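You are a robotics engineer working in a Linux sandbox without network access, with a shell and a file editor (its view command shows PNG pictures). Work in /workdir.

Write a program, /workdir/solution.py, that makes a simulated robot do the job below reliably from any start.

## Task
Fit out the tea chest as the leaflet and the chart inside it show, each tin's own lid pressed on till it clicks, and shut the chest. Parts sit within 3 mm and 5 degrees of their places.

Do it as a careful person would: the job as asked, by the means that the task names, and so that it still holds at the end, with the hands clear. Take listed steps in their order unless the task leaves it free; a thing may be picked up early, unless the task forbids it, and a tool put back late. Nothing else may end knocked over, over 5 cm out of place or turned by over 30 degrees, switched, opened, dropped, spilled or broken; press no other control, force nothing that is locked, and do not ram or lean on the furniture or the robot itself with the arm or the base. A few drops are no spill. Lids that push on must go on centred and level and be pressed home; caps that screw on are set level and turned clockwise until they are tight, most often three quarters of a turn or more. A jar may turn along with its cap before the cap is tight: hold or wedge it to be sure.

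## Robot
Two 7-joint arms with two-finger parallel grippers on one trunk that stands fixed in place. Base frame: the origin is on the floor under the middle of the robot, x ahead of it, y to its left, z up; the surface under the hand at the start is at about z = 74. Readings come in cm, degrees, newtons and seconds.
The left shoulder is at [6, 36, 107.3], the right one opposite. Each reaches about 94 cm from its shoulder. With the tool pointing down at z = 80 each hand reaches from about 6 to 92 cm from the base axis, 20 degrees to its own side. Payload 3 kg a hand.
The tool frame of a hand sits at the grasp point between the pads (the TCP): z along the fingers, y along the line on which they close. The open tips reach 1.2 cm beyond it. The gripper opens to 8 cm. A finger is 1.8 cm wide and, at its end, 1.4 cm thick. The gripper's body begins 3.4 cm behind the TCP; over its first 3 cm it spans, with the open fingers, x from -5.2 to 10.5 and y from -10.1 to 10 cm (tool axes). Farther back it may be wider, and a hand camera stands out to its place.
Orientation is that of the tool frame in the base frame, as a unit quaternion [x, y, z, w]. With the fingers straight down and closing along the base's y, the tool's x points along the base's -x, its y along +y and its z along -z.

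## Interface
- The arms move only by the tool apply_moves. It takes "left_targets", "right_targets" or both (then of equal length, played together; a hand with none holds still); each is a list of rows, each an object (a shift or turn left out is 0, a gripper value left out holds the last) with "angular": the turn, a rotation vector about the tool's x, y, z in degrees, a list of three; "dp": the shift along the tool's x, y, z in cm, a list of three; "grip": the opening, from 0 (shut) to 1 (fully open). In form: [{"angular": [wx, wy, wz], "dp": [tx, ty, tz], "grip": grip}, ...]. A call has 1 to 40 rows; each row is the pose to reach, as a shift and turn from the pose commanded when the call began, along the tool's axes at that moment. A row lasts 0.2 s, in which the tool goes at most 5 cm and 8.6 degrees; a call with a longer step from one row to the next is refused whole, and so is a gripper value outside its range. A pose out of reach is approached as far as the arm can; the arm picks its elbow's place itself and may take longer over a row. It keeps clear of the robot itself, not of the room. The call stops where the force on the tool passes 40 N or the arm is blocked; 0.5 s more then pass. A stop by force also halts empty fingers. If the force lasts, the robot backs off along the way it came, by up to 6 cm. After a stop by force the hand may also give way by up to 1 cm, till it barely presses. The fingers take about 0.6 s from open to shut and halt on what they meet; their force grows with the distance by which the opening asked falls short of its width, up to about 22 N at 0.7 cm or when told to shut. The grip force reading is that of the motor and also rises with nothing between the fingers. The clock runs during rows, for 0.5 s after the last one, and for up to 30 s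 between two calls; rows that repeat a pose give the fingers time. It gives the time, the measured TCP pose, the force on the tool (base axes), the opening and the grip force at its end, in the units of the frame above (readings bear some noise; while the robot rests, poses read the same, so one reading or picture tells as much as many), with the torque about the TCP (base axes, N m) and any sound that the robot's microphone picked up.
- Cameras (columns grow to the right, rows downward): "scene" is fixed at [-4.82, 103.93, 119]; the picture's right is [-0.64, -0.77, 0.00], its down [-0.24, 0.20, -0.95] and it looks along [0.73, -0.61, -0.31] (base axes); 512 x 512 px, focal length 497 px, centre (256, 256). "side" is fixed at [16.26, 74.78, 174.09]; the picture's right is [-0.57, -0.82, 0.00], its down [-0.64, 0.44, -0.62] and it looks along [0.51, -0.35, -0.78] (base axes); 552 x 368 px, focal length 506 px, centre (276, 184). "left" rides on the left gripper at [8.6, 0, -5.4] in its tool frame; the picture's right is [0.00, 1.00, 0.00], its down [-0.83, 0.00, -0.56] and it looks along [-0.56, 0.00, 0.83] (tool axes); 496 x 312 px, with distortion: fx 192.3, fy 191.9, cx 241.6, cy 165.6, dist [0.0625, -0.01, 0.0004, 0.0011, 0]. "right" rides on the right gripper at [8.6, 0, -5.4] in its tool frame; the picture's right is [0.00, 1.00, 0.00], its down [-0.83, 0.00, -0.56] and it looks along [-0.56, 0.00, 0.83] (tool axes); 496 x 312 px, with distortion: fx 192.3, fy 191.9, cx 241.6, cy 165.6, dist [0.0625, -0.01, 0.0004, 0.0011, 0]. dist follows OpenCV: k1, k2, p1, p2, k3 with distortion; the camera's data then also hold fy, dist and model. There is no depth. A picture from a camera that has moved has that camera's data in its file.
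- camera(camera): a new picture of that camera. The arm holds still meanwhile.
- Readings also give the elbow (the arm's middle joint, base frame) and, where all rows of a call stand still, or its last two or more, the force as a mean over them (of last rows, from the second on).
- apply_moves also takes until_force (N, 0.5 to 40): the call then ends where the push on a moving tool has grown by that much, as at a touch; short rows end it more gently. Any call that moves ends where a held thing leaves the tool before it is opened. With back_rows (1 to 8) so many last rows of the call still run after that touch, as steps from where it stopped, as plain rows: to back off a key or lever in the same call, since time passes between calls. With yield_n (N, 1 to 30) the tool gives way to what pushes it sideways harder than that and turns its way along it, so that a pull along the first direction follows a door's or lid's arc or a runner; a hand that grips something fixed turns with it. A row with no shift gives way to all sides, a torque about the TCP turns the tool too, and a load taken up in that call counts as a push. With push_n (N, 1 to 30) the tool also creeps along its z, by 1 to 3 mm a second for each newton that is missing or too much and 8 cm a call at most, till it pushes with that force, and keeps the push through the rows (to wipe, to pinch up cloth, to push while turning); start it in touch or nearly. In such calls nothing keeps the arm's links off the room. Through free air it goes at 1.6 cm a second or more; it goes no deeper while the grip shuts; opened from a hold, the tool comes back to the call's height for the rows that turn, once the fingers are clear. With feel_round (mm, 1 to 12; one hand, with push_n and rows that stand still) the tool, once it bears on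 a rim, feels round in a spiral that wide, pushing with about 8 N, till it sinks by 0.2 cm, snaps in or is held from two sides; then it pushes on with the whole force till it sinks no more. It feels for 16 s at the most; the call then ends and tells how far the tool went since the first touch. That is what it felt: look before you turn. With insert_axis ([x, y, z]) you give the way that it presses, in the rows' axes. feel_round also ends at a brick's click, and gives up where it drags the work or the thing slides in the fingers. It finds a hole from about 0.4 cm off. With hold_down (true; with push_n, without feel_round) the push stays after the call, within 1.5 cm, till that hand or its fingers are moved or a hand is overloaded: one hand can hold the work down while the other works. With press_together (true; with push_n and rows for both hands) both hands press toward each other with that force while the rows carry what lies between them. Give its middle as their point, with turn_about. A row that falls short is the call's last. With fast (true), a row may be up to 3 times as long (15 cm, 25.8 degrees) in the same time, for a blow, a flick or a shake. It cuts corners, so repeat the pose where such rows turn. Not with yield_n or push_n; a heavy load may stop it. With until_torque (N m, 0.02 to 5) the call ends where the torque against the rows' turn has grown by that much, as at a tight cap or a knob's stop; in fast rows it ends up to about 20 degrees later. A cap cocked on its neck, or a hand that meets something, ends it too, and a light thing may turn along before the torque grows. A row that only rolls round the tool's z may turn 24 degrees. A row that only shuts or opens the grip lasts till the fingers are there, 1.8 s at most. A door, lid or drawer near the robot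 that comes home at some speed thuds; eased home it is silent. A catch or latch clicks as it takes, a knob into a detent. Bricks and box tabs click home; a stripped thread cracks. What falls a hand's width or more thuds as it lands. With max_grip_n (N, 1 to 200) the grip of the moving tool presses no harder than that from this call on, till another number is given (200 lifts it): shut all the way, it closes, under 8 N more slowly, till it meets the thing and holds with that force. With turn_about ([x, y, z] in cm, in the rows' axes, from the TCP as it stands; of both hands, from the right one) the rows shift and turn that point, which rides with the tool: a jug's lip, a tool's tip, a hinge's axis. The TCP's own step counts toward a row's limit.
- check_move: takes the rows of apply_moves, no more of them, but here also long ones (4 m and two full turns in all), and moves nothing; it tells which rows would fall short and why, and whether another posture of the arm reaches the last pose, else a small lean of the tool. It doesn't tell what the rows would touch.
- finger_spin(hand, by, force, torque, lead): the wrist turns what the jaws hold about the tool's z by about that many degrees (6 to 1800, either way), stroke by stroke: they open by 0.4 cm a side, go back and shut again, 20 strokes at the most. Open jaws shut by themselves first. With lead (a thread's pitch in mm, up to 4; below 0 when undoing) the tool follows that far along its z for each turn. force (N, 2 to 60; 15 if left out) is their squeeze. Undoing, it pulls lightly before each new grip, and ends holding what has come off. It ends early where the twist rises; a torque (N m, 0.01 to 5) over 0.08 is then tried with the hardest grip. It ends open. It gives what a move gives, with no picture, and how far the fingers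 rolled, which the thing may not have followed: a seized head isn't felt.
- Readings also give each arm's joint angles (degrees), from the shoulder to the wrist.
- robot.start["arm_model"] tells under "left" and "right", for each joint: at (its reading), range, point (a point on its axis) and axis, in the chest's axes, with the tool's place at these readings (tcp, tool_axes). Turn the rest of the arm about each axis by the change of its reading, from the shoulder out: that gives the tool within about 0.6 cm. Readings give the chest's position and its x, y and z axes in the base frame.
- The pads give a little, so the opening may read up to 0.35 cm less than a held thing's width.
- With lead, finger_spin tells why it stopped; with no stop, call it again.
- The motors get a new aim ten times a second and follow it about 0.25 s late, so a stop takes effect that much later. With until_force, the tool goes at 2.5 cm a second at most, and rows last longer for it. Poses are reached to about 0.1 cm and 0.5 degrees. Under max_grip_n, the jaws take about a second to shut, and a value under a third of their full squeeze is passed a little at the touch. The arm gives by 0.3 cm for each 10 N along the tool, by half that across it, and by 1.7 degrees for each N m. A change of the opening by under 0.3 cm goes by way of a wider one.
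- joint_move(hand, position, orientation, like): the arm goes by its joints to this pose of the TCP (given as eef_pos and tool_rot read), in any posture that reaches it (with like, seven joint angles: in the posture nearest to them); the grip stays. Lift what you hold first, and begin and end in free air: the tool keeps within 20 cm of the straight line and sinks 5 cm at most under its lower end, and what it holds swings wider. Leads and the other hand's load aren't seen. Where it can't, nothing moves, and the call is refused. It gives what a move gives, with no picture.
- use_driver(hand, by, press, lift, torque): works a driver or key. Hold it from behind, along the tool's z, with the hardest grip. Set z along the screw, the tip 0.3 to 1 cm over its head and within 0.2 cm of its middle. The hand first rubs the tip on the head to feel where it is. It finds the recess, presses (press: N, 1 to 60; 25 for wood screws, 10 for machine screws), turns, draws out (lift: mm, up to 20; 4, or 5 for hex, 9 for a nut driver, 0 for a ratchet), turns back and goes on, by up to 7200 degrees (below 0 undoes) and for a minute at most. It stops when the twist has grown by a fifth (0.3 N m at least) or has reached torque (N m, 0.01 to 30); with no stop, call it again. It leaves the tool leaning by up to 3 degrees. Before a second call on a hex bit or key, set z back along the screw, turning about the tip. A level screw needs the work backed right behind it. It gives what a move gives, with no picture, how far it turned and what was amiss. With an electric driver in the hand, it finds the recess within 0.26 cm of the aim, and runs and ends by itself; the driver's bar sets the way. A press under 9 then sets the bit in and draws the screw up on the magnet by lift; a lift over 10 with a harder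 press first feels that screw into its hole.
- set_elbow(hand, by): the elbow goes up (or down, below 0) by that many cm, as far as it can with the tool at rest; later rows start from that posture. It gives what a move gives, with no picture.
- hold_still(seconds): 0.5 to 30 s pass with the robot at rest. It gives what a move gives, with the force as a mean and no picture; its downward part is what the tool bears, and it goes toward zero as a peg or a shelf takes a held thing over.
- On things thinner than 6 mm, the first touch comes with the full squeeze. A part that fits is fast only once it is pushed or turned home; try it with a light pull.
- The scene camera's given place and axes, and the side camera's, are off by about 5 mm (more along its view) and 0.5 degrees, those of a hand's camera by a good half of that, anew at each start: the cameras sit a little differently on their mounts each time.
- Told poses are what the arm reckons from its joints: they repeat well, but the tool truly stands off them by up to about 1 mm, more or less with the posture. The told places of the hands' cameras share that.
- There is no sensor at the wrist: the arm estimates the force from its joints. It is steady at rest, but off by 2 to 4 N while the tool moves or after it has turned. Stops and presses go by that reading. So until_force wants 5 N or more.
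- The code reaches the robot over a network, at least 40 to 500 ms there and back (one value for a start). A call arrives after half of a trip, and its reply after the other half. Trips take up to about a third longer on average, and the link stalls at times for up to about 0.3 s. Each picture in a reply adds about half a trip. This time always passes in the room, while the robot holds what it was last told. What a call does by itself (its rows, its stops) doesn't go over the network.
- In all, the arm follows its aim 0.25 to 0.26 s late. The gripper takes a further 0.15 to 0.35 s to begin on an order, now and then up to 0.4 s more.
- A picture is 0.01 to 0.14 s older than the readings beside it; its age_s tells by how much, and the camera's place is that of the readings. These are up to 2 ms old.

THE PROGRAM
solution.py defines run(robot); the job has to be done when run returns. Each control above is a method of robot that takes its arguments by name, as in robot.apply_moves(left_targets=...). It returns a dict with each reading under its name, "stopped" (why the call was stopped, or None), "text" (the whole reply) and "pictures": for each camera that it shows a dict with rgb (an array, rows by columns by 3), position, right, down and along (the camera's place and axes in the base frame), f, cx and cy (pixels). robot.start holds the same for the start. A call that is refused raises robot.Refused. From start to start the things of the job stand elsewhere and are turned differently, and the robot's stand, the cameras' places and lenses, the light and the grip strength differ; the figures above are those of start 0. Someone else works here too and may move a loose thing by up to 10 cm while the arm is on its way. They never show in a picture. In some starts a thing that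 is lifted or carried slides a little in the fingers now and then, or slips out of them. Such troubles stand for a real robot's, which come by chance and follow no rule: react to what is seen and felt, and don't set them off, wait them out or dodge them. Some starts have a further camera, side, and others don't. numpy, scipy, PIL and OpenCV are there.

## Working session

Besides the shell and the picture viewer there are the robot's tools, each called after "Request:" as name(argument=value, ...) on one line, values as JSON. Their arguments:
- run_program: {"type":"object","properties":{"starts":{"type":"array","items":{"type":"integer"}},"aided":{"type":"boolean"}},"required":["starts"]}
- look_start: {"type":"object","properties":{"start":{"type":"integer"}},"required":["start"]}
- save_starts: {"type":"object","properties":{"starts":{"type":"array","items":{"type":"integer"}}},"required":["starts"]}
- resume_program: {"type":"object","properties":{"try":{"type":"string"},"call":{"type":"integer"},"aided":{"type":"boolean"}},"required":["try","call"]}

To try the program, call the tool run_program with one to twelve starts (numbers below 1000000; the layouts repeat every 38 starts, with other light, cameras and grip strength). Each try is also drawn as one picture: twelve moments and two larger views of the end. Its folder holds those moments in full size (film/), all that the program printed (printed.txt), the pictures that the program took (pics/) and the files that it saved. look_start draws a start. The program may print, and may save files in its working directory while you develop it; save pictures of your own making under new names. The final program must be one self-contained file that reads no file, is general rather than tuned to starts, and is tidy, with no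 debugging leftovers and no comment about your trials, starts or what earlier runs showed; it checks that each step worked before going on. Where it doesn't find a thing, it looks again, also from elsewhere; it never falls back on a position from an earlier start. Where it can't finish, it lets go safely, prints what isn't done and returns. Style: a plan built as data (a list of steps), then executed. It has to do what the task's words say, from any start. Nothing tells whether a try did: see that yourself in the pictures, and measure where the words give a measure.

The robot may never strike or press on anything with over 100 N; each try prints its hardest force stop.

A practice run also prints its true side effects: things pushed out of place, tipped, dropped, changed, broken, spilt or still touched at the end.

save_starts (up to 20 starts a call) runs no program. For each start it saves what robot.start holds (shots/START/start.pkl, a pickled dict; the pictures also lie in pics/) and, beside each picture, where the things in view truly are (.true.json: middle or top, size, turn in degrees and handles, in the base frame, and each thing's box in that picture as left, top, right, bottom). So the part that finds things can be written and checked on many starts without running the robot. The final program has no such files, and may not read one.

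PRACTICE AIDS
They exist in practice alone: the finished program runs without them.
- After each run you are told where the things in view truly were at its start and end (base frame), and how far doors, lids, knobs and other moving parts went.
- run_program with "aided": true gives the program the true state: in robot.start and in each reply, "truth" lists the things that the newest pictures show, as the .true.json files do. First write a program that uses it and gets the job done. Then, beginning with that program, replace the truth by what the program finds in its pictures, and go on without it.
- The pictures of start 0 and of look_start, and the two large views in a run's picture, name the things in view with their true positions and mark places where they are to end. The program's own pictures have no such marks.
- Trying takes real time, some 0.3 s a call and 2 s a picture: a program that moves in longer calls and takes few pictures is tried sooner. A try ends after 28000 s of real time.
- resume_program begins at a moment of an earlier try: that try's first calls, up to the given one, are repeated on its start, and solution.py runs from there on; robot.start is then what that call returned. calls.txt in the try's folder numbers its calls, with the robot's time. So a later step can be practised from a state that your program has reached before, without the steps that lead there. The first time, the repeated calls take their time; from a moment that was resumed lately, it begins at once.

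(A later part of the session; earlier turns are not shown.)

Request:
run_program(starts=[13,28,37,8])

```text
start 13: the program ran to its end; ended at 212 s after 103 calls; force stops 1, the hardest at 45 N; side effects: chest short0 is still touched; picture: runs/018_start13/film.png
truly, at the start (base frame, cm): tea chest middle [69.2, 27.2, 76.7], turned -113.0 degrees; long divider middle [87.5, -4.5, 76.9], turned -90.0 degrees; short divider middle [82.5, 3.0, 76.9], turned -90.0 degrees; short divider middle [82.5, -12.0, 76.9], turned -90.0 degrees; short divider middle [77.5, -4.5, 76.9], turned -90.0 degrees; green tea tin middle [73.0, 49.4, 78.0], turned -104.0 degrees; red tea tin middle [64.0, 66.6, 78.0], turned -90.0 degrees; yellow tea tin middle [82.0, 58.0, 78.0], turned -76.0 degrees; blue tea tin middle [64.0, 49.4, 78.0], turned -104.0 degrees; white tea tin middle [73.0, 66.6, 78.0], turned -90.0 degrees; purple tea tin middle [64.0, 58.0, 78.0], turned -76.0 degrees; tea infuser middle [82.0, 66.6, 78.2], turned 180.0 degrees; small honey jar middle [73.0, 58.0, 78.1], turned -90.0 degrees; green tin lid middle [70.8, -4.5, 75.6], turned 180.0 degrees; red tin lid middle [62.2, -13.7, 75.6], turned 180.0 degrees; yellow tin lid middle [62.2, 4.7, 75.6], turned 180.0 degrees
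truly, at the end (base frame, cm): tea chest middle [72.9, 43.0, 76.7], turned -157.0 degrees; long divider middle [72.9, 43.0, 77.0], turned -157.0 degrees; short divider middle [71.1, 33.3, 84.6], turned -23.0 degrees; short divider middle [71.8, -12.0, 76.9], turned -90.0 degrees; short divider middle [66.9, -4.5, 76.9], turned -90.0 degrees; green tea tin middle [77.3, 58.3, 78.0], turned -97.0 degrees; red tea tin middle [66.1, 74.1, 78.0], turned -82.0 degrees; yellow tea tin middle [85.1, 67.9, 78.0], turned -69.0 degrees; blue tea tin middle [68.4, 57.1, 78.0], turned -96.0 degrees; white tea tin middle [75.1, 75.3, 78.0], turned -83.0 degrees; purple tea tin middle [67.2, 65.6, 78.0], turned -68.0 degrees; tea infuser middle [84.0, 76.4, 78.2], turned -173.0 degrees; small honey jar middle [76.2, 66.8, 78.1], turned -83.0 degrees; green tin lid middle [60.2, -4.4, 75.6], turned 180.0 degrees; red tin lid middle [51.5, -13.5, 75.6], turned 180.0 degrees; yellow tin lid middle [51.7, 4.9, 75.6], turned 180.0 degrees
Trying to fit the second short divider: the left hand was stopped in row 3 (left hand): the force on the tool passed its limit at 45 N (the readings are from after the stop); the commanded pose is now the measured one.
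Trying to fit the second short divider: the chest is not where it was.
Trying to fit the second short divider: the chest is not where it was.
Not done: fit the second short divider; fit the third short divider; fit the first short divider; push the tray back; fill cell 1 of the back row; fill cell 2 of the back row; fill cell 3 of the back row; fill cell 4 of the back row; fill cell 1 of the front row; fill cell 2 of the front row; fill cell 3 of the front row; fill cell 4 of the front row; press the green lid on; press the red lid on; press the yellow lid on; press the blue lid on; press the white lid on; press the purple lid on; shut the chest

start 28: the program ran to its end; ended at 674 s after 427 calls; force stops 0; side effects: none; picture: runs/018_start28/film.png
truly, at the start (base frame, cm): tea chest middle [74.8, 26.3, 76.7], turned -67.0 degrees; long divider middle [87.2, -6.1, 76.9], turned -93.0 degrees; short divider middle [82.6, 1.6, 76.9], turned -93.0 degrees; short divider middle [81.9, -13.3, 76.9], turned -93.0 degrees; short divider middle [77.3, -5.6, 76.9], turned -93.0 degrees; green tea tin middle [73.0, 49.4, 78.0], turned -104.0 degrees; red tea tin middle [64.0, 66.6, 78.0], turned -90.0 degrees; yellow tea tin middle [82.0, 58.0, 78.0], turned -76.0 degrees; blue tea tin middle [64.0, 49.4, 78.0], turned -104.0 degrees; white tea tin middle [73.0, 66.6, 78.0], turned -90.0 degrees; purple tea tin middle [64.0, 58.0, 78.0], turned -76.0 degrees; tea infuser middle [82.0, 66.6, 78.2], turned 180.0 degrees; small honey jar middle [73.0, 58.0, 78.1], turned -90.0 degrees; green tin lid middle [70.6, -5.2, 75.6], turned 177.0 degrees; red tin lid middle [61.5, -14.0, 75.6], turned 177.0 degrees; yellow tin lid middle [62.5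, 4.4, 75.6], turned 177.0 degrees
truly, at the end (base frame, cm): tea chest middle [74.8, 26.3, 76.7], turned -67.0 degrees; long divider middle [74.8, 26.3, 77.0], turned -67.0 degrees; short divider middle [72.4, 31.9, 77.0], turned 23.0 degrees; short divider middle [74.8, 26.2, 77.0], turned 23.0 degrees; short divider middle [77.3, 20.6, 77.0], turned 23.0 degrees; green tea tin middle [74.0, 36.1, 78.1], turned -66.0 degrees; red tea tin middle [76.4, 30.4, 78.1], turned -67.0 degrees; yellow tea tin middle [78.9, 24.6, 78.1], turned -66.0 degrees; blue tea tin middle [68.3, 33.6, 78.1], turned -64.0 degrees; white tea tin middle [70.7, 27.9, 78.1], turned -67.0 degrees; purple tea tin middle [73.2, 22.3, 78.1], turned -67.0 degrees; tea infuser middle [81.2, 19.0, 78.3], turned 173.0 degrees; small honey jar middle [75.7, 16.5, 78.2], turned -66.0 degrees; green tin lid middle [74.0, 36.1, 80.9], turned -109.0 degrees; red tin lid middle [76.4, 30.4, 80.9], turned -104.0 degrees; yellow tin lid middle [78.9, 24.6, 80.9], turned 166.0 degrees
Trying to fill cell 3 of the back row: the fingers missed the yellow tin.
The tea chest is fitted out and shut.

start 37: the program crashed; ended at 106 s after 68 calls; force stops 0; side effects: none; picture: runs/018_start37/film.png
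truly, at the start (base frame, cm): tea chest middle [76.4, 29.3, 76.7], turned -93.0 degrees; long divider middle [87.5, -4.5, 76.9], turned -90.0 degrees; short divider middle [82.5, 3.0, 76.9], turned -90.0 degrees; short divider middle [82.5, -12.0, 76.9], turned -90.0 degrees; short divider middle [77.5, -4.5, 76.9], turned -90.0 degrees; green tea tin middle [74.4, 50.6, 78.0], turned -99.0 degrees; red tea tin middle [63.8, 66.8, 78.0], turned -85.0 degrees; yellow tea tin middle [82.5, 60.0, 78.0], turned -71.0 degrees; blue tea tin middle [65.4, 49.7, 78.0], turned -99.0 degrees; white tea tin middle [72.7, 67.7, 78.0], turned -85.0 degrees; purple tea tin middle [64.6, 58.3, 78.0], turned -71.0 degrees; tea infuser middle [81.7, 68.6, 78.2], turned -175.0 degrees; small honey jar middle [73.5, 59.1, 78.1], turned -85.0 degrees; green tin lid middle [70.8, -4.5, 75.6], turned 180.0 degrees; red tin lid middle [62.2, -13.7, 75.6], turned 180.0 degrees; yellow tin lid middle [62.2, 4.7, 75.6], turned 180.0 degrees
truly, at the end (base frame, cm): tea chest middle [76.4, 29.3, 76.7], turned -93.0 degrees; long divider middle [76.4, 29.3, 77.0], turned -93.0 degrees; short divider middle [71.6, 3.1, 76.9], turned -90.0 degrees; short divider middle [71.6, -11.9, 76.9], turned -90.0 degrees; short divider middle [66.6, -4.4, 76.9], turned -90.0 degrees; green tea tin middle [74.4, 50.6, 78.0], turned -99.0 degrees; red tea tin middle [63.8, 66.8, 78.0], turned -85.0 degrees; yellow tea tin middle [82.5, 60.0, 78.0], turned -71.0 degrees; blue tea tin middle [65.4, 49.7, 78.0], turned -99.0 degrees; white tea tin middle [72.7, 67.7, 78.0], turned -85.0 degrees; purple tea tin middle [64.6, 58.3, 78.0], turned -71.0 degrees; tea infuser middle [81.7, 68.6, 78.2],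 turned -175.0 degrees; small honey jar middle [73.5, 59.1, 78.1], turned -85.0 degrees; green tin lid middle [59.9, -4.4, 75.6], turned 180.0 degrees; red tin lid middle [51.3, -13.6, 75.6], turned 180.0 degrees; yellow tin lid middle [51.3, 4.8, 75.6], turned 180.0 degrees
Traceback (most recent call last):
  File "solution.py", line 1220, in run
    step(job, *arguments)
    ~~~~^^^^^^^^^^^^^^^^^
  File "solution.py", line 1279, in _w
    try: return step(job, *a)
                ~~~~^^^^^^^^^
  File "solution.py", line 1004, in fit_divider
    self.take_divider(thing)
    ~~~~~~~~~~~~~~~~~^^^^^^^
  File "solution.py", line 985, in take_divider
    self.pick(thing, thing.pose * plate_grip(plate))
    ~~~~~~~~~^^^^^^^^^^^^^^^^^^^^^^^^^^^^^^^^^^^^^^^
  File "solution.py", line 930, in pick
    self.go(grip, step=0.5, until_force=GUARD)
    ~~~~~~~^^^^^^^^^^^^^^^^^^^^^^^^^^^^^^^^^^^
  File "solution.py", line 714, in go
    if not self.left.move(*goals, **options):
           ~~~~~~~~~~~~~~^^^^^^^^^^^^^^^^^^^
  File "solution.py", line 292, in move
    if not self.play([{"dp": w.p.tolist(), "angular": w.spin().tolist(), **grip} for w in ways], **options):
           ~~~~~~~~~^^^^^^^^^^^^^^^^^^^^^^^^^^^^^^^^^^^^^^^^^^^^^^^^^^^^^^^^^^^^^^^^^^^^^^^^^^^^^^^^^^^^^^^
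  File "solution.py", line 1241, in _p
    _n[0] += 1; ok = _play(self, rows, **o); j = _job[0]
                     ~~~~~^^^^^^^^^^^^^^^^^
  File "solution.py", line 281, in play
    self.read(self.robot.apply_moves(**{f"{self.side}_targets": rows}, **options))
              ~~~~~~~~~~~~~~~~~~~~~~^^^^^^^^^^^^^^^^^^^^^^^^^^^^^^^^^^^^^^^^^^^^^
Refused: row 1 steps farther than a row can; nothing moved

start 8: the program ran to its end; ended at 787 s after 402 calls; force stops 0; side effects: none; picture: runs/018_start8/film.png
truly, at the start (base frame, cm): tea chest middle [68.1, 28.2, 76.7], turned -92.0 degrees; long divider middle [87.2, -2.2, 76.9], turned -83.0 degrees; short divider middle [81.3, 4.6, 76.9], turned -83.0 degrees; short divider middle [83.2, -10.2, 76.9], turned -83.0 degrees; short divider middle [77.3, -3.4, 76.9], turned -83.0 degrees; green tea tin middle [73.0, 49.4, 78.0], turned -104.0 degrees; red tea tin middle [64.0, 66.6, 78.0], turned -90.0 degrees; yellow tea tin middle [82.0, 58.0, 78.0], turned -76.0 degrees; blue tea tin middle [64.0, 49.4, 78.0], turned -104.0 degrees; white tea tin middle [73.0, 66.6, 78.0], turned -90.0 degrees; purple tea tin middle [64.0, 58.0, 78.0], turned -76.0 degrees; tea infuser middle [82.0, 66.6, 78.2], turned 180.0 degrees; small honey jar middle [73.0, 58.0, 78.1], turned -90.0 degrees; green tin lid middle [70.7, -4.3, 75.6], turned -173.0 degrees; red tin lid middle [63.3, -14.5, 75.6], turned -173.0 degrees; yellow tin lid middle [61.0, 3.8, 75.6], turned -173.0 degrees
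truly, at the end (base frame, cm): tea chest middle [68.0, 28.2, 76.7], turned -93.0 degrees; long divider middle [68.0, 28.2, 77.0], turned -92.0 degrees; short divider middle [68.0, 28.2, 77.0], turned -2.0 degrees; short divider middle [67.8, 22.0, 77.0], turned -2.0 degrees; green tea tin middle [71.6, 37.5, 78.1], turned -92.0 degrees; red tea tin middle [71.2, 31.2, 78.1], turned -93.0 degrees; yellow tea tin middle [71.0, 24.9, 78.1], turned -93.0 degrees; blue tea tin middle [65.4, 37.7, 78.1], turned -91.0 degrees; white tea tin middle [65.1, 31.5, 78.1], turned -92.0 degrees; purple tea tin middle [64.9, 25.3, 78.1], turned -92.0 degrees; tea infuser middle [70.7, 18.7, 78.3], turned 148.0 degrees; small honey jar middle [64.7, 19.0, 78.2], turned -92.0 degrees; green tin lid middle [71.6, 37.5, 80.9], turned -125.0 degrees; red tin lid middle [71.2, 31.2, 80.9], turned 154.0 degrees; yellow tin lid middle [71.0, 24.9, 80.9], turned 150.0 degrees; blue tin lid middle [65.4, 37.7, 80.9], turned -126.0 degrees
Trying to press the purple lid on: the left hand was stopped in row 8 (left hand): the held thing left the tool; the commanded pose is now the measured one.
The tea chest is fitted out and shut.
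```

```bash
cd /workdir; ls -ld --time-style=full-iso runs/018_*; for s in 13 28 37 8; do ls -l --time-style=full-iso runs/018_start$s/pics | sed -n '2p;$p'; done; tail -45 runs/018_start13/log.txt | cut -c1-260
```

```text
drwxr-xr-x 4 agent agent 4096 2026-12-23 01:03:29.194884563 +0000 runs/018_start13
drwxr-xr-x 4 agent agent 4096 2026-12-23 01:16:59.634914184 +0000 runs/018_start28
drwxr-xr-x 4 agent agent 4096 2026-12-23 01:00:19.594877633 +0000 runs/018_start37
drwxr-xr-x 4 agent agent 4096 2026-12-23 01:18:54.834918395 +0000 runs/018_start8
-rw-r--r-- 1 agent agent    268 1970-01-01 00:00:00.000000000 +0000 000_left.json
-rw-r--r-- 1 agent agent 204218 1970-01-01 00:00:00.000000000 +0000 131_right.png
-rw-r--r-- 1 agent agent    269 1970-01-01 00:00:00.000000000 +0000 000_left.json
-rw-r--r-- 1 agent agent 195520 1970-01-01 00:00:00.000000000 +0000 475_left.png
-rw-r--r-- 1 agent agent    269 1970-01-01 00:00:00.000000000 +0000 000_left.json
-rw-r--r-- 1 agent agent 232542 1970-01-01 00:00:00.000000000 +0000 082_left.png
-rw-r--r-- 1 agent agent    269 1970-01-01 00:00:00.000000000 +0000 000_left.json
-rw-r--r-- 1 agent agent 208994 1970-01-01 00:00:00.000000000 +0000 452_left.png
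 69 r recover n2  p[40.0, -18.0, 105.0] c[-9.38, -53.07, 30.99] h-0 F[0.4, 0.8, -2.7] w0.0 : [-0.9, -38.1, 139.19]  ['stops so far: 1, the hardest at 45 N']
 70 l travel<look_from<sweep n17  p[62.0, 58.0, 103.0] c[-18.81, 25.47, 29.0] h-0 F[-0.6, 0.2, -1.5] w7.98   ['heard: thud', 'stops so far: 1, the hardest at 45 N']
 71 l look look_from<sweep<recover
 72 l travel<look_from<sweep n5  p[62.1, 40.0, 102.9] c[-11.74, 8.9, 28.83] h0 F[-0.1, 1.7, -0.4] w7.98   ['stops so far: 1, the hardest at 45 N']
 73 l look look_from<sweep<recover
 74 l travel<look_from<sweep n5  p[62.0, 22.0, 103.0] c[-4.78, -7.73, 29.01] h0 F[-1.0, 1.0, -1.9] w7.98   ['stops so far: 1, the hardest at 45 N']
 75 l look look_from<sweep<recover
 76 l travel<look_from<sweep n5  p[62.0, 4.0, 103.1] c[2.25, -24.3, 29.05] h0 F[0.1, 0.1, -1.7] w7.98   ['stops so far: 1, the hardest at 45 N']
 77 l look look_from<sweep<recover
 78 l travel<look_from<sweep n4  p[55.9, -1.9, 94.0] c[-1.04, -32.06, 19.96] h-0 F[0.0, 1.6, -0.6] w7.98   ['stops so far: 1, the hardest at 45 N']
 79 l look look_from<sweep<recover
 80 l travel<look_from<sweep n7  p[56.1, 26.0, 94.0] c[-11.78, -6.27, 19.99] h-0 F[-0.9, 0.7, 0.3] w7.98   ['stops so far: 1, the hardest at 45 N']
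 81 l look look_from<sweep<recover
 82 l travel<look_from<sweep n6  p[56.1, 50.0, 94.1] c[-21.17, 15.76, 20.08] h-0 F[0.0, 0.6, -0.8] w7.98   ['stops so far: 1, the hardest at 45 N']
 83 l look look_from<sweep<recover
 84 l travel<look_from<sweep n4  p[56.0, 63.9, 94.1] c[-26.7, 28.56, 20.07] h0 F[-0.1, 1.7, -0.6] w7.98   ['stops so far: 1, the hardest at 45 N']
 85 l look look_from<sweep<recover
=== step 3 after call 85: fit the second short divider
 86 l travel<look_from<take_divider n15  p[68.0, 7.1, 86.8] c[6.56, -19.08, 12.75] h-40 F[-0.1, 0.2, -0.8] w7.98   ['stops so far: 1, the hardest at 45 N']
 87 l look look_from<take_divider<fit_divider
      fit#22 take_divider<fit_divider [87] d[0.03, 0.04, 0.0] r[0.0, 0.0, 0.0] -> [72.04, 3.0, 74.93] -0.2 s0.91 n64 
 88 l travel<look_from<take_divider n15  p[72.0, 5.0, 81.9] c[11.11, -19.43, 7.91] h-90 F[0.1, 0.8, 0.6] w2.84   ['stops so far: 1, the hardest at 45 N']
 89 l look look_from<take_divider<fit_divider
      fit#23 take_divider<fit_divider [87, 89] d[0.01, -0.0, 0.0] r[0.0, 0.0, -0.1] -> [72.05, 3.0, 74.93] -0.3 s0.96 n136 
 90 l take_divider<fit_divider n1  p[72.1, 5.0, 80.9] c[11.13, -19.41, 6.83] h-90 F[-1.1, 1.0, 0.7] w2.84   ['stops so far: 1, the hardest at 45 N']
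 91 l pick<take_divider<fit_divider n5 {'until_force': 7} p[72.0, 5.1, 78.4] c[11.09, -19.33, 4.37] h-90 F[1.2, 0.0, -1.3] w2.84   ['stops so far: 1, the hardest at 45 N']
 92 l grip<pick<take_divider n1  p[72.0, 5.0, 78.4] c[11.07, -19.37, 4.38] h-90 F[0.3, 0.0, -0.6] w0.56   ['stops so far: 1, the hardest at 45 N']
 93 l pick<take_divider<fit_divider n3  p[72.1, 5.1, 80.4] c[11.11, -19.32, 6.33] h-91 F[0.3, -1.0, -0.1] w0.56   ['stops so far: 1, the hardest at 45 N']
 94 l travel<fit_divider n20  p[69.4, 34.0, 85.7] c[-2.69, 6.28, 11.7] h-23 F[-2.8, -2.7, 31.9] w0.56   ['stops so far: 1, the hardest at 45 N']
 95 r fit_divider n14  p[57.5, 18.1, 95.5] c[-7.37, -13.06, 21.47] h40 F[-0.8, -0.2, -1.5] w8.0 : [24.5, -20.91, 129.48]  ['right hand out of reach, approached as far as the arm can: row 11 (row 11: the arm would meet the other arm; short by 2.2 cm and 3.0 deg
 96 l look watch_divider<fit_divider
 97 r look watch_divider<fit_divider
      fit#24 check_chest<watch_divider<fit_divider [96] d[0.09, 0.08, 0.0] r[0.0, 0.0, -0.6] -> [69.51, 27.25, 74.03] -23.6 s0.09 n21 
!!! setback the chest is not where it was
    cpu 0.5
 98 l recover n4  p[69.1, 34.1, 86.9] c[-2.97, 6.23, 12.85] h-23 F[0.8, -1.5, -1.3] w0.56   ['stops so far: 1, the hardest at 45 N']
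 99 r recover n12  p[40.2, -18.0, 104.7] c[-9.25, -53.05, 30.71] h0 F[-0.9, 0.2, -3.3] w8.0 : [-1.1, -37.6, 139.09]  ['stops so far: 1, the hardest at 45 N']
=== step 3 after call 99: fit the second short divider
100 l travel<fit_divider n2  p[69.2, 33.9, 85.7] c[-2.85, 6.09, 11.63] h-23 F[-6.6, -2.4, 31.1] w0.56   ['stops so far: 1, the hardest at 45 N']
101 r fit_divider n14  p[57.8, 18.0, 95.5] c[-7.06, -13.04, 21.46] h40 F[-0.2, -1.4, -1.3] w8.0 : [24.88, -21.2, 129.4]  ['right hand out of reach, approached as far as the arm can: row 11 (row 11: the arm would meet the other arm; short by 2.2 cm and 3.0 degr
102 l look watch_divider<fit_divider
103 r look watch_divider<fit_divider
      fit#25 check_chest<watch_divider<fit_divider [102] d[0.03, -0.0, 0.0] r[0.0, 0.0, -0.4] -> [69.43, 27.19, 74.03] -23.4 s0.09 n21 
!!! setback the chest is not where it was
    cpu 0.1
```

View /workdir/runs/018_start13/film.png

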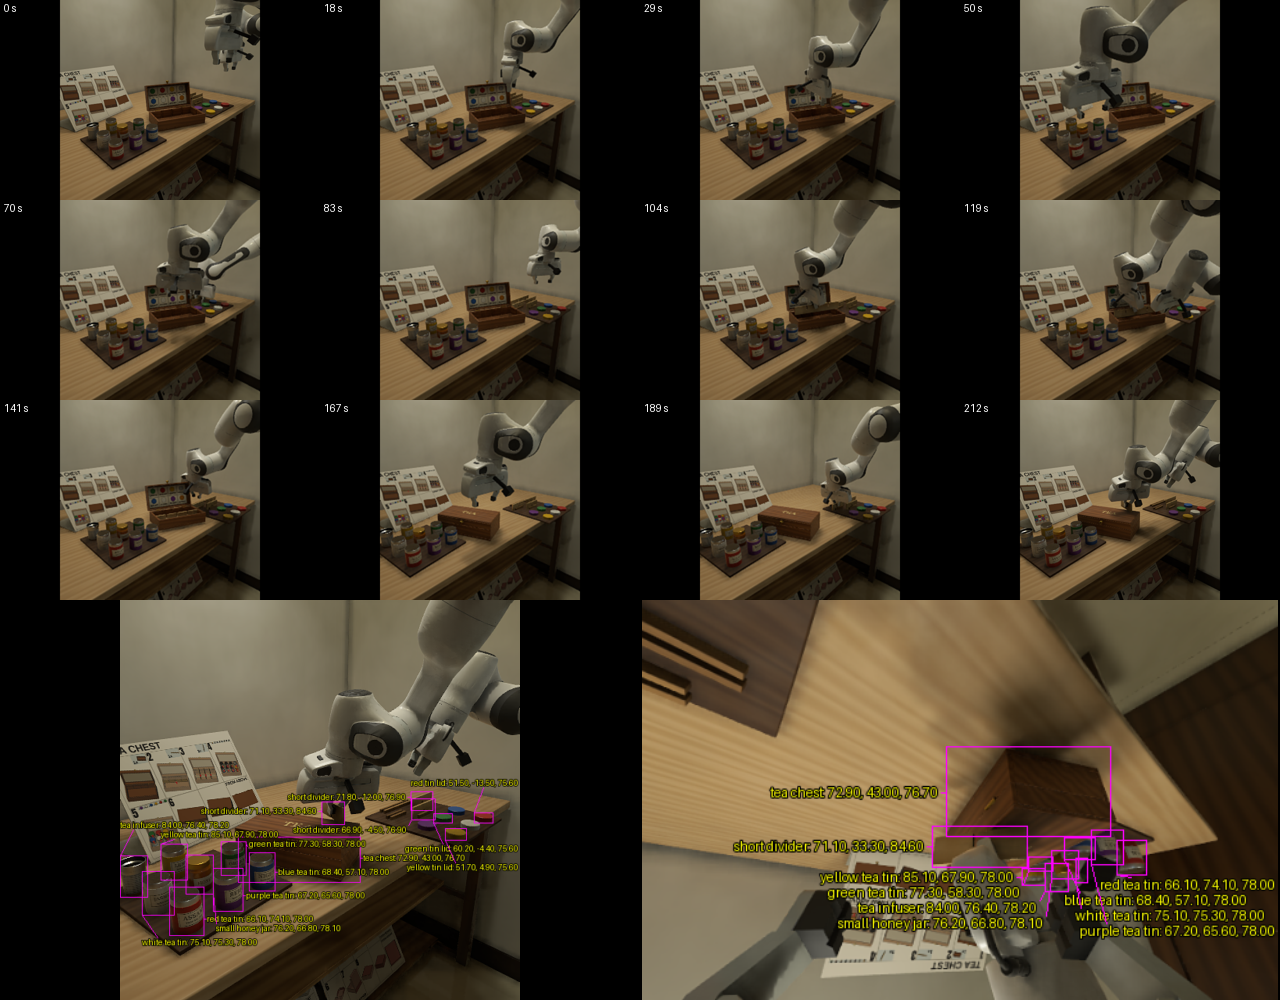

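```bash
cd /workdir; grep -n '' runs/018_start13/log.txt | sed -n '30,112p' | cut -c1-330 | sed 's/^[0-9]*://' | head -75
```

```text
 22 l travel<look_from<sweep n11  p[56.2, -2.1, 94.1] c[-0.88, -32.09, 20.05] h0 F[0.6, -0.2, 0.7] w8.0   
 23 l look look_from<sweep<look_round
 24 l travel<look_from<sweep n8  p[56.1, 26.0, 93.8] c[-11.79, -6.25, 19.75] h-0 F[-0.1, 0.2, 1.0] w8.0   
 25 l look look_from<sweep<look_round
 26 l travel<look_from<sweep n7  p[55.9, 50.0, 94.0] c[-21.17, 15.89, 19.96] h0 F[0.2, -0.3, 0.6] w8.0   
 27 l look look_from<sweep<look_round
 28 l travel<look_from<sweep n4  p[55.9, 63.9, 94.0] c[-26.51, 28.73, 19.97] h-0 F[-0.9, 1.1, 0.4] w8.0   
 29 l look look_from<sweep<look_round
      fit#7 find_tray<look_round [3, 5, 7, 9, 23, 25, 27, 29] d[0.02, -0.15, 0.0] r[0.0, 0.0, -0.0] -> [74.02, -4.48, 74.03] -0.0 s0.67 n1274 
      fit#8 find_tray<look_round [3, 5, 7, 9, 23, 25, 27, 29] d[-0.02, -0.13, 0.0] r[0.0, 0.0, 0.1] -> [68.98, -4.46, 74.03] 0.1 s0.45 n870 
      fit#9 find_tray<look_round [3, 5, 7, 9, 23, 25, 27, 29] d[-0.35, -0.14, 0.0] r[0.0, 0.0, -0.2] -> [70.65, -4.47, 74.03] -0.2 s0.36 n693 
      fit#10 find_tray<look_round [3, 5, 7, 9, 23, 25, 27, 29] d[-0.01, -0.14, 0.0] r[0.0, 0.0, 0.0] -> [74.99, 56.52, 74.03] 0.0 s0.30 n770 
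    cpu 9.2
{(0, 0): 'green tin', (0, 1): 'red tin', (0, 2): 'yellow tin', (0, 3): 'infuser', (1, 0): 'blue tin', (1, 1): 'white tin', (1, 2): 'purple tin', (1, 3): 'honey jar'} {'long divider': [87.8, -4.5, 74.9], 'first short divider': [77.7, -4.5, 74.9], 'second short divider': [82.8, 3.0, 74.9], 'third short divider': [82.8, -12.0, 7
=== step 1 after call 29: draw the tray of dividers within reach
 30 l travel<slide_tray<draw_tray n8  p[61.7, 34.9, 92.1] c[-10.01, 4.18, 18.06] h-63 F[-0.5, 0.8, 2.1] w8.0   
 31 r slide_tray<draw_tray n15  p[77.7, -7.1, 80.4] c[20.89, -28.46, 6.41] h90 F[-0.5, -0.9, 3.8] w3.26 : [35.8, -25.89, 116.09]  
 32 r settle<slide_tray<draw_tray n1  p[77.7, -7.0, 80.0] c[20.87, -28.41, 5.96] h90 F[-0.6, -0.1, 4.4] w3.26 : [35.9, -25.92, 115.69]  
 33 r settle<slide_tray<draw_tray n1  p[77.7, -7.0, 79.8] c[20.88, -28.42, 5.73] h90 F[-0.5, 0.2, 3.4] w3.26 : [35.9, -25.92, 115.59]  
 34 r slide_tray<draw_tray n7 {'until_force': 7} p[77.7, -7.1, 76.5] c[20.9, -28.45, 2.5] h90 F[0.0, -0.8, -0.3] w3.26 : [36.41, -25.78, 113.6]  
 35 r grip<slide_tray<draw_tray n1  p[77.7, -7.1, 76.5] c[20.88, -28.46, 2.49] h90 F[-1.1, -1.0, -0.9] w2.28 : [36.41, -25.78, 113.6]  
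 36 r slide_tray<draw_tray n15  p[66.8, -7.0, 76.5] c[10.83, -32.58, 2.51] h90 F[0.5, -2.1, 0.0] w2.28 : [32.59, -25.71, 123.2]  
 37 r grip<slide_tray<draw_tray n1  p[66.8, -7.1, 76.6] c[10.78, -32.67, 2.59] h90 F[0.3, -1.5, 1.2] w3.28 : [32.6, -25.71, 123.3]  
 38 r slide_tray<draw_tray n17  p[40.0, -17.8, 104.9] c[-9.83, -52.89, 30.89] h-0 F[0.6, 1.4, -2.4] w3.28 : [-0.91, -38.3, 139.08]  
 39 l travel<look_from<slide_tray n9  p[58.0, 1.5, 94.0] c[-0.59, -28.11, 19.92] h-25 F[1.1, -0.2, 0.9] w8.0   
 40 l look look_from<slide_tray<draw_tray
      fit#11 slide_tray<draw_tray [40] d[0.45, 0.04, 0.0] r[0.0, 0.0, -0.3] -> [63.48, -4.45, 74.03] -0.3 s0.83 n114 
    cpu 0.3
=== step 2 after call 40: fit the long divider
 41 l travel<look_from<take_divider n5  p[73.2, -0.8, 87.0] c[14.32, -24.34, 12.95] h-40 F[-0.3, -0.3, 0.2] w8.0   
 42 l look look_from<take_divider<fit_divider
      fit#12 take_divider<fit_divider [42] d[-0.26, 0.01, 0.0] r[0.0, 0.0, -0.0] -> [76.95, -4.51, 74.93] -0.4 s0.81 n96 
 43 l travel<look_from<take_divider n15  p[77.0, -2.8, 81.9] c[18.61, -24.71, 7.87] h-91 F[0.0, 0.5, 1.5] w2.84   
 44 l look look_from<take_divider<fit_divider
      fit#13 take_divider<fit_divider [42, 44] d[0.01, 0.0, 0.0] r[0.0, 0.0, 0.0] -> [76.97, -4.51, 74.93] -0.3 s0.86 n179 
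 45 l take_divider<fit_divider n1  p[77.0, -2.8, 80.8] c[18.56, -24.83, 6.81] h-90 F[-0.1, 0.2, 2.3] w2.84   
 46 l pick<take_divider<fit_divider n5 {'until_force': 7} p[76.9, -2.8, 78.4] c[18.51, -24.78, 4.35] h-91 F[1.1, -0.7, 0.0] w2.84   
 47 l grip<pick<take_divider n1  p[76.9, -2.8, 78.4] c[18.51, -24.76, 4.38] h-91 F[0.6, -0.5, 0.2] w0.56   
 48 l pick<take_divider<fit_divider n3  p[76.9, -2.8, 80.4] c[18.51, -24.81, 6.33] h-91 F[0.2, 1.0, -1.6] w0.56   
 49 l travel<fit_divider n20  p[69.1, 29.2, 84.0] c[-0.99, 1.71, 9.93] h-113 F[-0.3, -0.9, -0.9] w0.54   
 50 r fit_divider n16  p[53.1, 27.5, 85.0] c[-15.13, -6.03, 11.01] h-7 F[-0.3, 1.2, -2.3] w0.0 : [24.4, -11.39, 118.4]  
 51 l look watch_divider<fit_divider
 52 r look watch_divider<fit_divider
      fit#14 check_chest<watch_divider<fit_divider [51] d[0.03, -0.07, 0.0] r[0.0, 0.0, -0.1] -> [69.36, 27.15, 74.03] -22.8 s0.89 n96 
      fit#15 watch_divider<fit_divider [52] d[0.0, 0.0, 0.0] r[0.0, 0.0, 0.0] -> [69.36, 27.15, 74.03] -22.8 s0.73 n108 mount [0.09, 0.1, 0.38] [-0.0, 0.01, -0.21]
      fit#16 check_load<watch_divider<fit_divider [51, 52] d[0.0, 0.01, 0.0] r[-0.0, -0.0, 0.0] -> [69.14, 29.14, 84.01] 67.4 s0.78 n110 
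   in hand [-0.04, 0.04, -0.04] [-0.1, 0.2, -0.1] 0.78 110
 53 l fit_divider n2  p[70.0, 28.8, 83.6] c[-0.07, 1.71, 9.56] h-113 F[0.0, -0.5, -0.9] w0.54   
 54 l settle<fit_divider n1  p[70.1, 28.9, 83.7] c[-0.03, 1.88, 9.69] h-113 F[0.0, -0.5, -0.8] w0.54   
 55 l settle<fit_divider n1  p[70.1, 28.8, 83.6] c[0.06, 1.76, 9.62] h-113 F[0.2, -0.2, -1.6] w0.54   
 56 l fit_divider n22 {'until_force': 14} p[70.0, 28.9, 81.8] c[-0.1, 1.83, 7.8] h-113 F[-0.9, -1.4, 0.9] w0.56   
 57 l look watch_divider<fit_divider
 58 r look watch_divider<fit_divider
      fit#17 check_chest<watch_divider<fit_divider [57] d[0.01, 0.07, 0.0] r[0.0, 0.0, -0.2] -> [69.39, 27.21, 74.03] -23.0 s0.88 n65 
      fit#18 watch_divider<fit_divider [58] d[0.0, 0.0, 0.0] r[0.0, 0.0, 0.0] -> [69.39, 27.21, 74.03] -23.0 s0.74 n110 mount [0.17, 0.09, 0.37] [0.0, -0.08, -0.18]
      fit#19 check_load<watch_divider<fit_divider [57, 58] d[0.01, -0.0, -0.0] r[0.0, -0.1, 0.1] -> [70.05, 28.92, 81.87] 67.1 s0.65 n110 
   in hand [0.06, 0.04, -0.05] [-0.1, 0.1, -0.3] 0.65 110
 59 l fit_divider n17 {'until_force': 18} p[70.0, 28.9, 78.5] c[-0.11, 1.77, 4.48] h-113 F[0.4, 1.5, 0.6] w0.56  stopped in row 17 (left hand): F 
 60 l grip<let_go<fit_divider n1  p[70.0, 28.9, 78.5] c[-0.11, 1.77, 4.48] h-113 F[0.9, 1.4, 0.3] w2.24   
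 61 l fit_divider n5  p[68.1, 29.7, 83.4] c[-2.14, 1.78, 9.37] h-113 F[-0.2, 0.6, -0.1] w2.24   
 62 r fit_divider n16  p[40.0, -18.0, 105.0] c[-9.4, -53.08, 31.01] h-0 F[0.9, 1.0, -2.4] w0.0 : [-1.0, -38.19, 139.09]  
    cpu 1.3
=== step 3 after call 62: fit the second short divider
 63 l travel<look_from<take_divider n11  p[68.3, 7.0, 87.0] c[6.9, -19.05, 13.01] h-40 F[0.3, 1.7, 0.1] w7.96   
 64 l look look_from<take_divider<fit_divider
      fit#20 take_divider<fit_divider [64] d[-0.25, -0.04, 0.0] r[0.0, 0.0, 0.1] -> [72.01, 2.96, 74.93] -0.3 s0.84 n59 
 65 l travel<look_from<take_divider n15  p[72.6, 4.8, 83.4] c[11.68, -19.37, 9.32] h-92 F[7.0, -2.2, 20.6] w2.8   
 66 l look look_from<take_divider<fit_divider
      fit#21 take_divider<fit_divider [64, 66] d[-0.0, -0.0, 0.0] r[0.0, 0.0, -0.0] -> [72.01, 2.96, 74.93] -0.3 s0.51 n60 
 67 l take_divider<fit_divider n3  p[72.8, 4.7, 83.1] c[11.93, -19.41, 9.09] h-92 F[-0.8, 0.3, -0.2] w2.8  stopped in row 3 (left hand): the force on the tool passed its limit at 45 N (the readings are from after the stop); the commanded pose is now the measured one ['stops so far: 1, the hardest at 45 N']
!!! setback the left hand was stopped in row 3 (left hand): the force on the tool passed its limit at 45 N (the readings are from after the stop); the commanded pose is now the measured one
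    cpu 0.3
 68 l recover n3  p[72.8, 4.7, 86.1] c[11.89, -19.36, 12.08] h-92 F[0.2, 0.9, 0.7] w2.8   ['stops so far: 1, the hardest at 45 N']
 69 r recover n2  p[40.0, -18.0, 105.0] c[-9.38, -53.07, 30.99] h-0 F[0.4, 0.8, -2.7] w0.0 : [-0.9, -38.1, 139.19]  ['stops so far: 1, the hardest at 45 N']
 70 l travel<look_from<sweep n17  p[62.0, 58.0, 103.0] c[-18.81, 25.47, 29.0] h-0 F[-0.6, 0.2, -1.5] w7.98   ['heard: thud', 'stops so far: 1, the hardest at 45 N']
```

```bash
cd /workdir; tail -12 runs/018_start37/log.txt | cut -c1-300; echo; grep -n -B22 -A2 '!!!' runs/018_start28/log.txt | cut -c1-250; echo; grep -n -B16 -A50 '!!!' runs/018_start8/log.txt | cut -c1-220
```

```text
 61 r fit_divider n16  p[60.8, 24.2, 93.6] c[-15.24, -5.88, 19.65] h12 F[-0.3, 0.2, 1.0] w0.0 : [25.52, -14.7, 122.6]  ['right hand out of reach, approached as far as the arm can: row 3 (row 3: the arm would meet the other arm; short by 1.3 cm and 0.0 degrees)']
    cpu 1.1
=== step 3 after call 61: fit the second short divider
 62 l travel<look_from<take_divider n8  p[73.9, 28.9, 84.4] c[-2.43, -0.56, 10.47] h-88 F[-0.1, -0.8, -0.4] w7.98   ['left hand out of reach, approached as far as the arm can: row 2 (row 2: the arm would meet the other arm; short by 1.2 cm and 3.0 degrees)']
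 63 l look look_from<take_divider<fit_divider
      fit#20 take_divider<fit_divider [63] d[-0.26, -0.06, 0.0] r[0.0, 0.0, -0.1] -> [71.53, 3.09, 74.86] -0.2 s0.84 n38 
 64 l travel<look_from<take_divider n7  p[73.9, 28.9, 84.4] c[-2.44, -0.56, 10.46] h-88 F[-0.3, -0.7, -0.5] w2.77   ['left hand out of reach, approached as far as the arm can: row 1 (row 1: the arm would meet the other arm; short by 4.0 cm and 0.0 degrees)']
 65 l look look_from<take_divider<fit_divider
      fit#21 take_divider<fit_divider [63, 65] d[-0.04, -0.03, 0.0] r[0.0, 0.0, -0.2] -> [71.49, 3.06, 74.86] -0.4 s0.90 n52 
 66 l take_divider<fit_divider n21  p[73.9, 28.9, 84.4] c[-2.44, -0.56, 10.46] h-88 F[-0.1, -0.8, -0.6] w2.77   ['left hand out of reach, approached as far as the arm can: row 1 (row 1: the arm would meet the other arm; short by 1.2 cm and 0.0 degrees)']
 67 l pick<take_divider<fit_divider n40 {'until_force': 7} p[73.8, 28.8, 84.4] c[-2.51, -0.64, 10.46] h-88 F[0.3, 0.1, -0.1] w2.77   ['left hand out of reach, approached as far as the arm can: row 1 (row 1: the arm would meet the other arm; short by 0.4 cm and 0.0 degrees)']
    cpu 0.2

274-   off red tin [0.02, -0.04]
275-    cpu 1.2
276-=== step 9 after call 173: fill cell 3 of the back row
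277-174 l travel<look_from<find_label n14  p[82.1, 58.0, 84.6] c[19.27, 26.21, 10.57] h-40 F[0.0, 0.5, 1.2] w7.96   
278-175 l look look_from<find_label<take_round
279-      fit#65 stand<spot<find_label [175] d[-0.05, -0.06, 0.05] r[0.0, 0.0, 0.0] -> [81.98, 57.96, 74.99] 0.0 s0.87 n84 
280-      fit#66 stand<spot<find_label [175] d[0.03, -0.02, 0.0] r[0.0, 0.0, 0.0] -> [82.01, 57.94, 74.94] 0.0 s0.86 n83 
281-   label 14.930560128968068
282-176 l travel<look_from<find_label n12  p[82.1, 58.0, 84.6] c[19.28, 26.25, 10.56] h55 F[0.0, 0.3, 2.2] w7.96   
283-177 l look look_from<find_label<take_round
284-      fit#67 stand<spot<find_label [177] d[-0.04, 0.08, 0.02] r[0.0, 0.0, 0.0] -> [81.95, 58.0, 74.96] 14.9 s0.91 n88 
285-      fit#68 stand<spot<find_label [177] d[0.02, 0.01, 0.0] r[0.0, 0.0, 0.0] -> [81.96, 58.02, 74.94] 14.9 s0.90 n87 
286-   label 13.760901988296041
287-   grip -40.0 12.000000000000028 0.6702805545324266 0.47878268119091905
288-178 l travel<look_from<take_round n11  p[82.0, 57.8, 84.4] c[19.15, 26.11, 10.41] h-25 F[1.4, -0.3, 1.1] w6.56   
289-179 l look look_from<take_round<fit_item
290-      fit#69 stand<spot<take_round [179] d[-0.05, 0.03, 0.02] r[0.0, 0.0, 0.0] -> [81.91, 58.04, 74.96] 14.3 s0.88 n86 
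291-      fit#70 stand<spot<take_round [179] d[0.01, -0.01, 0.0] r[0.0, 0.0, 0.0] -> [81.93, 58.03, 74.94] 14.3 s0.89 n87 
292-180 l take_round<fit_item n1  p[81.9, 58.1, 83.3] c[19.13, 26.35, 9.23] h-26 F[1.4, 0.8, 0.7] w6.56   
293-181 l pick<take_round<fit_item n5 {'until_force': 7} p[82.0, 58.0, 80.9] c[19.21, 26.28, 6.9] h-26 F[-0.8, 0.8, 0.2] w6.56   
294-182 l grip<pick<take_round n1  p[82.0, 58.1, 81.0] c[19.21, 26.31, 6.93] h-25 F[-0.7, 0.3, -0.2] w0.0   
295-183 l grip<let_go<pick n1  p[82.0, 58.1, 81.0] c[19.22, 26.32, 6.93] h-25 F[-0.8, 0.4, -0.3] w6.53   
296:!!! setback the fingers missed the yellow tin
297-    cpu 0.7
298-184 l recover n4  p[82.0, 58.1, 83.9] c[19.23, 26.3, 9.88] h-25 F[-1.0, 0.5, 0.6] w6.53   

603-349 l look withdraw<centre<fit_lid
604-      fit#154 check_chest<withdraw<centre [349] d[-0.03, -0.0, 0.0] r[0.0, 0.0, 0.0] -> [67.88, 28.2, 74.1] -2.5 s0.83 n128 
605-      fit#155 withdraw<centre<fit_lid [349] d[-0.02, 0.06, 0.0] r[0.0, 0.0, 0.0] -> [64.9, 31.46, 80.3] -2.8 s0.90 n55 
606-   off white lid [-0.02, 0.03]
607-    cpu 0.7
608-=== step 20 after call 349: press the purple lid on
609-   grip 45.00000000000001 12.000000000000028 0.48717069408677105 0.49627454321480835
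610-350 l travel<look_from<take_round n9  p[69.6, 4.9, 80.1] c[2.71, -23.22, 5.98] h10 F[0.8, -1.6, -0.1] w6.91   
611-351 l look look_from<take_round<fit_lid
612-      fit#156 stand<spot<take_round [351] d[-0.13, -0.14, -0.02] r[0.0, 0.0, 0.0] -> [69.46, 4.92, 74.98] -35.0 s0.93 n57 
613-      fit#157 stand<spot<take_round [351] d[-0.02, -0.01, 0.0] r[0.0, 0.0, 0.0] -> [69.44, 4.92, 75.0] -35.0 s0.92 n56 
614-352 l take_round<fit_lid n1  p[69.4, 5.0, 79.2] c[2.59, -23.14, 5.06] h10 F[0.8, -1.0, 0.0] w6.91   
615-353 l pick<take_round<fit_lid n6 {'until_force': 7} p[69.4, 4.9, 76.6] c[2.58, -23.23, 2.52] h10 F[0.2, -0.8, -0.5] w6.91   
616-354 l grip<pick<take_round n1  p[69.4, 5.0, 76.6] c[2.58, -23.16, 2.47] h10 F[0.6, -0.4, -1.5] w5.16   
617-355 l pick<take_round<fit_lid n3  p[69.4, 4.9, 78.6] c[2.6, -23.18, 4.51] h10 F[0.3, -0.6, -1.7] w5.16   
618-356 l travel<fit_lid n8  p[64.4, 18.8, 86.9] c[-3.01, -9.57, 12.77] h32 F[-0.9, -0.5, 0.7] w0.0  stopped in row 8 (left hand): the held thing left the tool; the commanded pose is now the measured one 
619:!!! setback the left hand was stopped in row 8 (left hand): the held thing left the tool; the commanded pose is now the measured one
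620-    cpu 0.4
621-357 l recover n3  p[64.5, 18.5, 89.7] c[-2.95, -9.83, 15.62] h32 F[0.0, 0.8, 0.0] w0.0   
622-358 r recover n2  p[40.1, -18.0, 105.1] c[-25.75, -47.37, 30.99] h-0 F[3.0, -0.9, -0.8] w3.29 : [-0.9, -38.51, 139.11]  
623-359 l travel<look_from<sweep n11  p[62.2, 57.9, 103.1] c[-6.98, 29.42, 28.98] h-0 F[-0.9, 1.3, -0.8] w7.97   
624-360 l look look_from<sweep<recover
625-361 l travel<look_from<sweep n5  p[62.0, 40.1, 103.0] c[-6.45, 11.63, 28.89] h0 F[-1.1, 0.4, 0.1] w7.97   
626-362 l look look_from<sweep<recover
627-363 l travel<look_from<sweep n5  p[61.9, 22.0, 103.0] c[-5.74, -6.47, 28.94] h-0 F[1.0, -1.5, -0.3] w7.97   
628-364 l look look_from<sweep<recover
629-365 l travel<look_from<sweep n5  p[62.1, 4.0, 103.0] c[-4.69, -24.4, 28.85] h-0 F[-0.1, 1.3, 0.4] w7.97   
630-366 l look look_from<sweep<recover
631-367 l travel<look_from<sweep n4  p[56.0, -2.1, 94.1] c[-10.51, -30.77, 19.98] h0 F[-0.2, -0.1, -0.5] w7.97   
632-368 l look look_from<sweep<recover
633-369 l travel<look_from<sweep n8  p[56.1, 26.0, 93.8] c[-11.7, -2.68, 19.75] h-0 F[-0.9, -1.7, -1.1] w7.97   
634-370 l look look_from<sweep<recover
635-371 l travel<look_from<sweep n6  p[56.0, 50.0, 94.1] c[-12.79, 21.3, 20.0] h-0 F[-0.4, -0.4, -0.1] w7.97   
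636-372 l look look_from<sweep<recover
637-373 l travel<look_from<sweep n4  p[56.0, 64.0, 94.1] c[-13.41, 35.21, 20.04] h-0 F[0.3, -0.8, -1.4] w7.97   
638-374 l look look_from<sweep<recover
639-=== step 20 after call 374: press the purple lid on
640-   grip 45.00000000000001 12.000000000000028 0.5798456188082604 0.49627454321480835
641-375 l travel<look_from<take_round n18  p[69.3, 4.9, 79.6] c[2.43, -23.18, 5.52] h10 F[-1.6, -0.5, 0.0] w6.86   
642-376 l look look_from<take_round<fit_lid
643-      fit#158 stand<spot<take_round [376] d[0.02, -0.04, -0.01] r[0.0, 0.0, 0.0] -> [69.12, 4.84, 74.99] -35.0 s0.98 n60 
644-      fit#159 stand<spot<take_round [376] d[-0.01, -0.0, 0.0] r[0.0, 0.0, 0.0] -> [69.11, 4.84, 75.0] -35.0 s0.98 n60 
645-377 l take_round<fit_lid n1  p[69.1, 4.8, 79.1] c[2.24, -23.3, 5.0] h10 F[-0.6, -1.6, 0.3] w6.86   
646-378 l pick<take_round<fit_lid n5 {'until_force': 7} p[69.1, 4.9, 76.6] c[2.29, -23.19, 2.51] h10 F[-0.4, 0.6, 0.5] w6.86   
647-379 l grip<pick<take_round n1  p[69.1, 4.9, 76.6] c[2.27, -23.2, 2.5] h10 F[-0.5, 0.7, -0.1] w5.11   
648-380 l pick<take_round<fit_lid n3  p[69.1, 4.9, 78.6] c[2.27, -23.21, 4.49] h10 F[0.0, 0.8, -1.8] w5.11   
649-381 l travel<fit_lid n8  p[62.1, 25.4, 88.0] c[-5.61, -3.08, 13.88] h43 F[-0.1, 0.7, -0.3] w5.11   
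650-382 l look fit_lid
651-      fit#160 check_chest<fit_lid [382] d[-0.0, -0.04, 0.0] r[0.0, 0.0, 0.0] -> [67.87, 28.16, 74.1] -2.5 s0.83 n166 
652-      fit#161 check_load<fit_lid [382] d[-0.0, 0.02, 0.0] r[0.0, 0.0, -0.0] -> [62.1, 25.39, 88.08] -137.4 s0.72 n28 
653-   in hand [-0.01, 0.04, -0.1] [0.0, -0.5, 0.0] 0.72 28
654-      fit#162 fit_lid [382] d[-0.03, 0.08, 0.0] r[0.0, 0.0, 0.0] -> [64.64, 25.3, 75.1] -2.5 s0.71 n36 
655-383 l fit_lid n5  p[64.7, 25.2, 83.4] c[-3.05, -3.11, 9.29] h43 F[0.3, 1.1, 1.5] w5.11   
656-384 l settle<fit_lid n1  p[64.7, 25.2, 83.5] c[-3.06, -3.09, 9.41] h42 F[1.2, 0.7, 1.2] w5.11   
657-385 l settle<fit_lid n1  p[64.7, 25.3, 83.4] c[-3.05, -3.04, 9.26] h43 F[0.8, 0.9, 0.9] w5.11   
658-386 l fit_lid n12 {'until_force': 7} p[64.7, 25.2, 81.8] c[-3.05, -3.08, 7.75] h43 F[0.4, 0.1, 1.3] w5.11  stopped in row 11 (left hand): F ['heard: snap']
659-387 l grip<let_go<withdraw n1  p[64.7, 25.2, 81.8] c[-3.05, -3.08, 7.74] h43 F[0.0, 0.3, 1.2] w6.0   
660-388 l withdraw<centre<fit_lid n5  p[62.6, 25.3, 86.3] c[-5.13, -3.09, 12.16] h43 F[-0.3, 0.2, -1.3] w6.0   
661-389 l look withdraw<centre<fit_lid
662-      fit#163 check_chest<withdraw<centre [389] d[0.03, -0.0, 0.0] r[0.0, 0.0, 0.0] -> [67.9, 28.16, 74.1] -2.5 s0.84 n165 
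663-      fit#164 withdraw<centre<fit_lid [389] d[-0.06, 0.01, 0.0] r[0.0, 0.0, 0.0] -> [64.63, 25.22, 80.3] -2.5 s0.77 n47 
664-   off purple lid [-0.04, 0.02]
665-    cpu 0.7
666-=== step 21 after call 389: shut the chest
667-390 l travel<look_from<shut_chest n6  p[65.0, 28.3, 93.2] c[-2.95, -0.02, 19.06] h-3 F[-1.3, -1.5, -3.2] w4.01   
668-391 l look look_from<shut_chest
669-      fit#165 check_chest<shut_chest [391] d[0.02, 0.07, 0.0] r[0.0, 0.0, -0.0] -> [67.93, 28.23, 74.1] -2.5 s0.88 n247 
```

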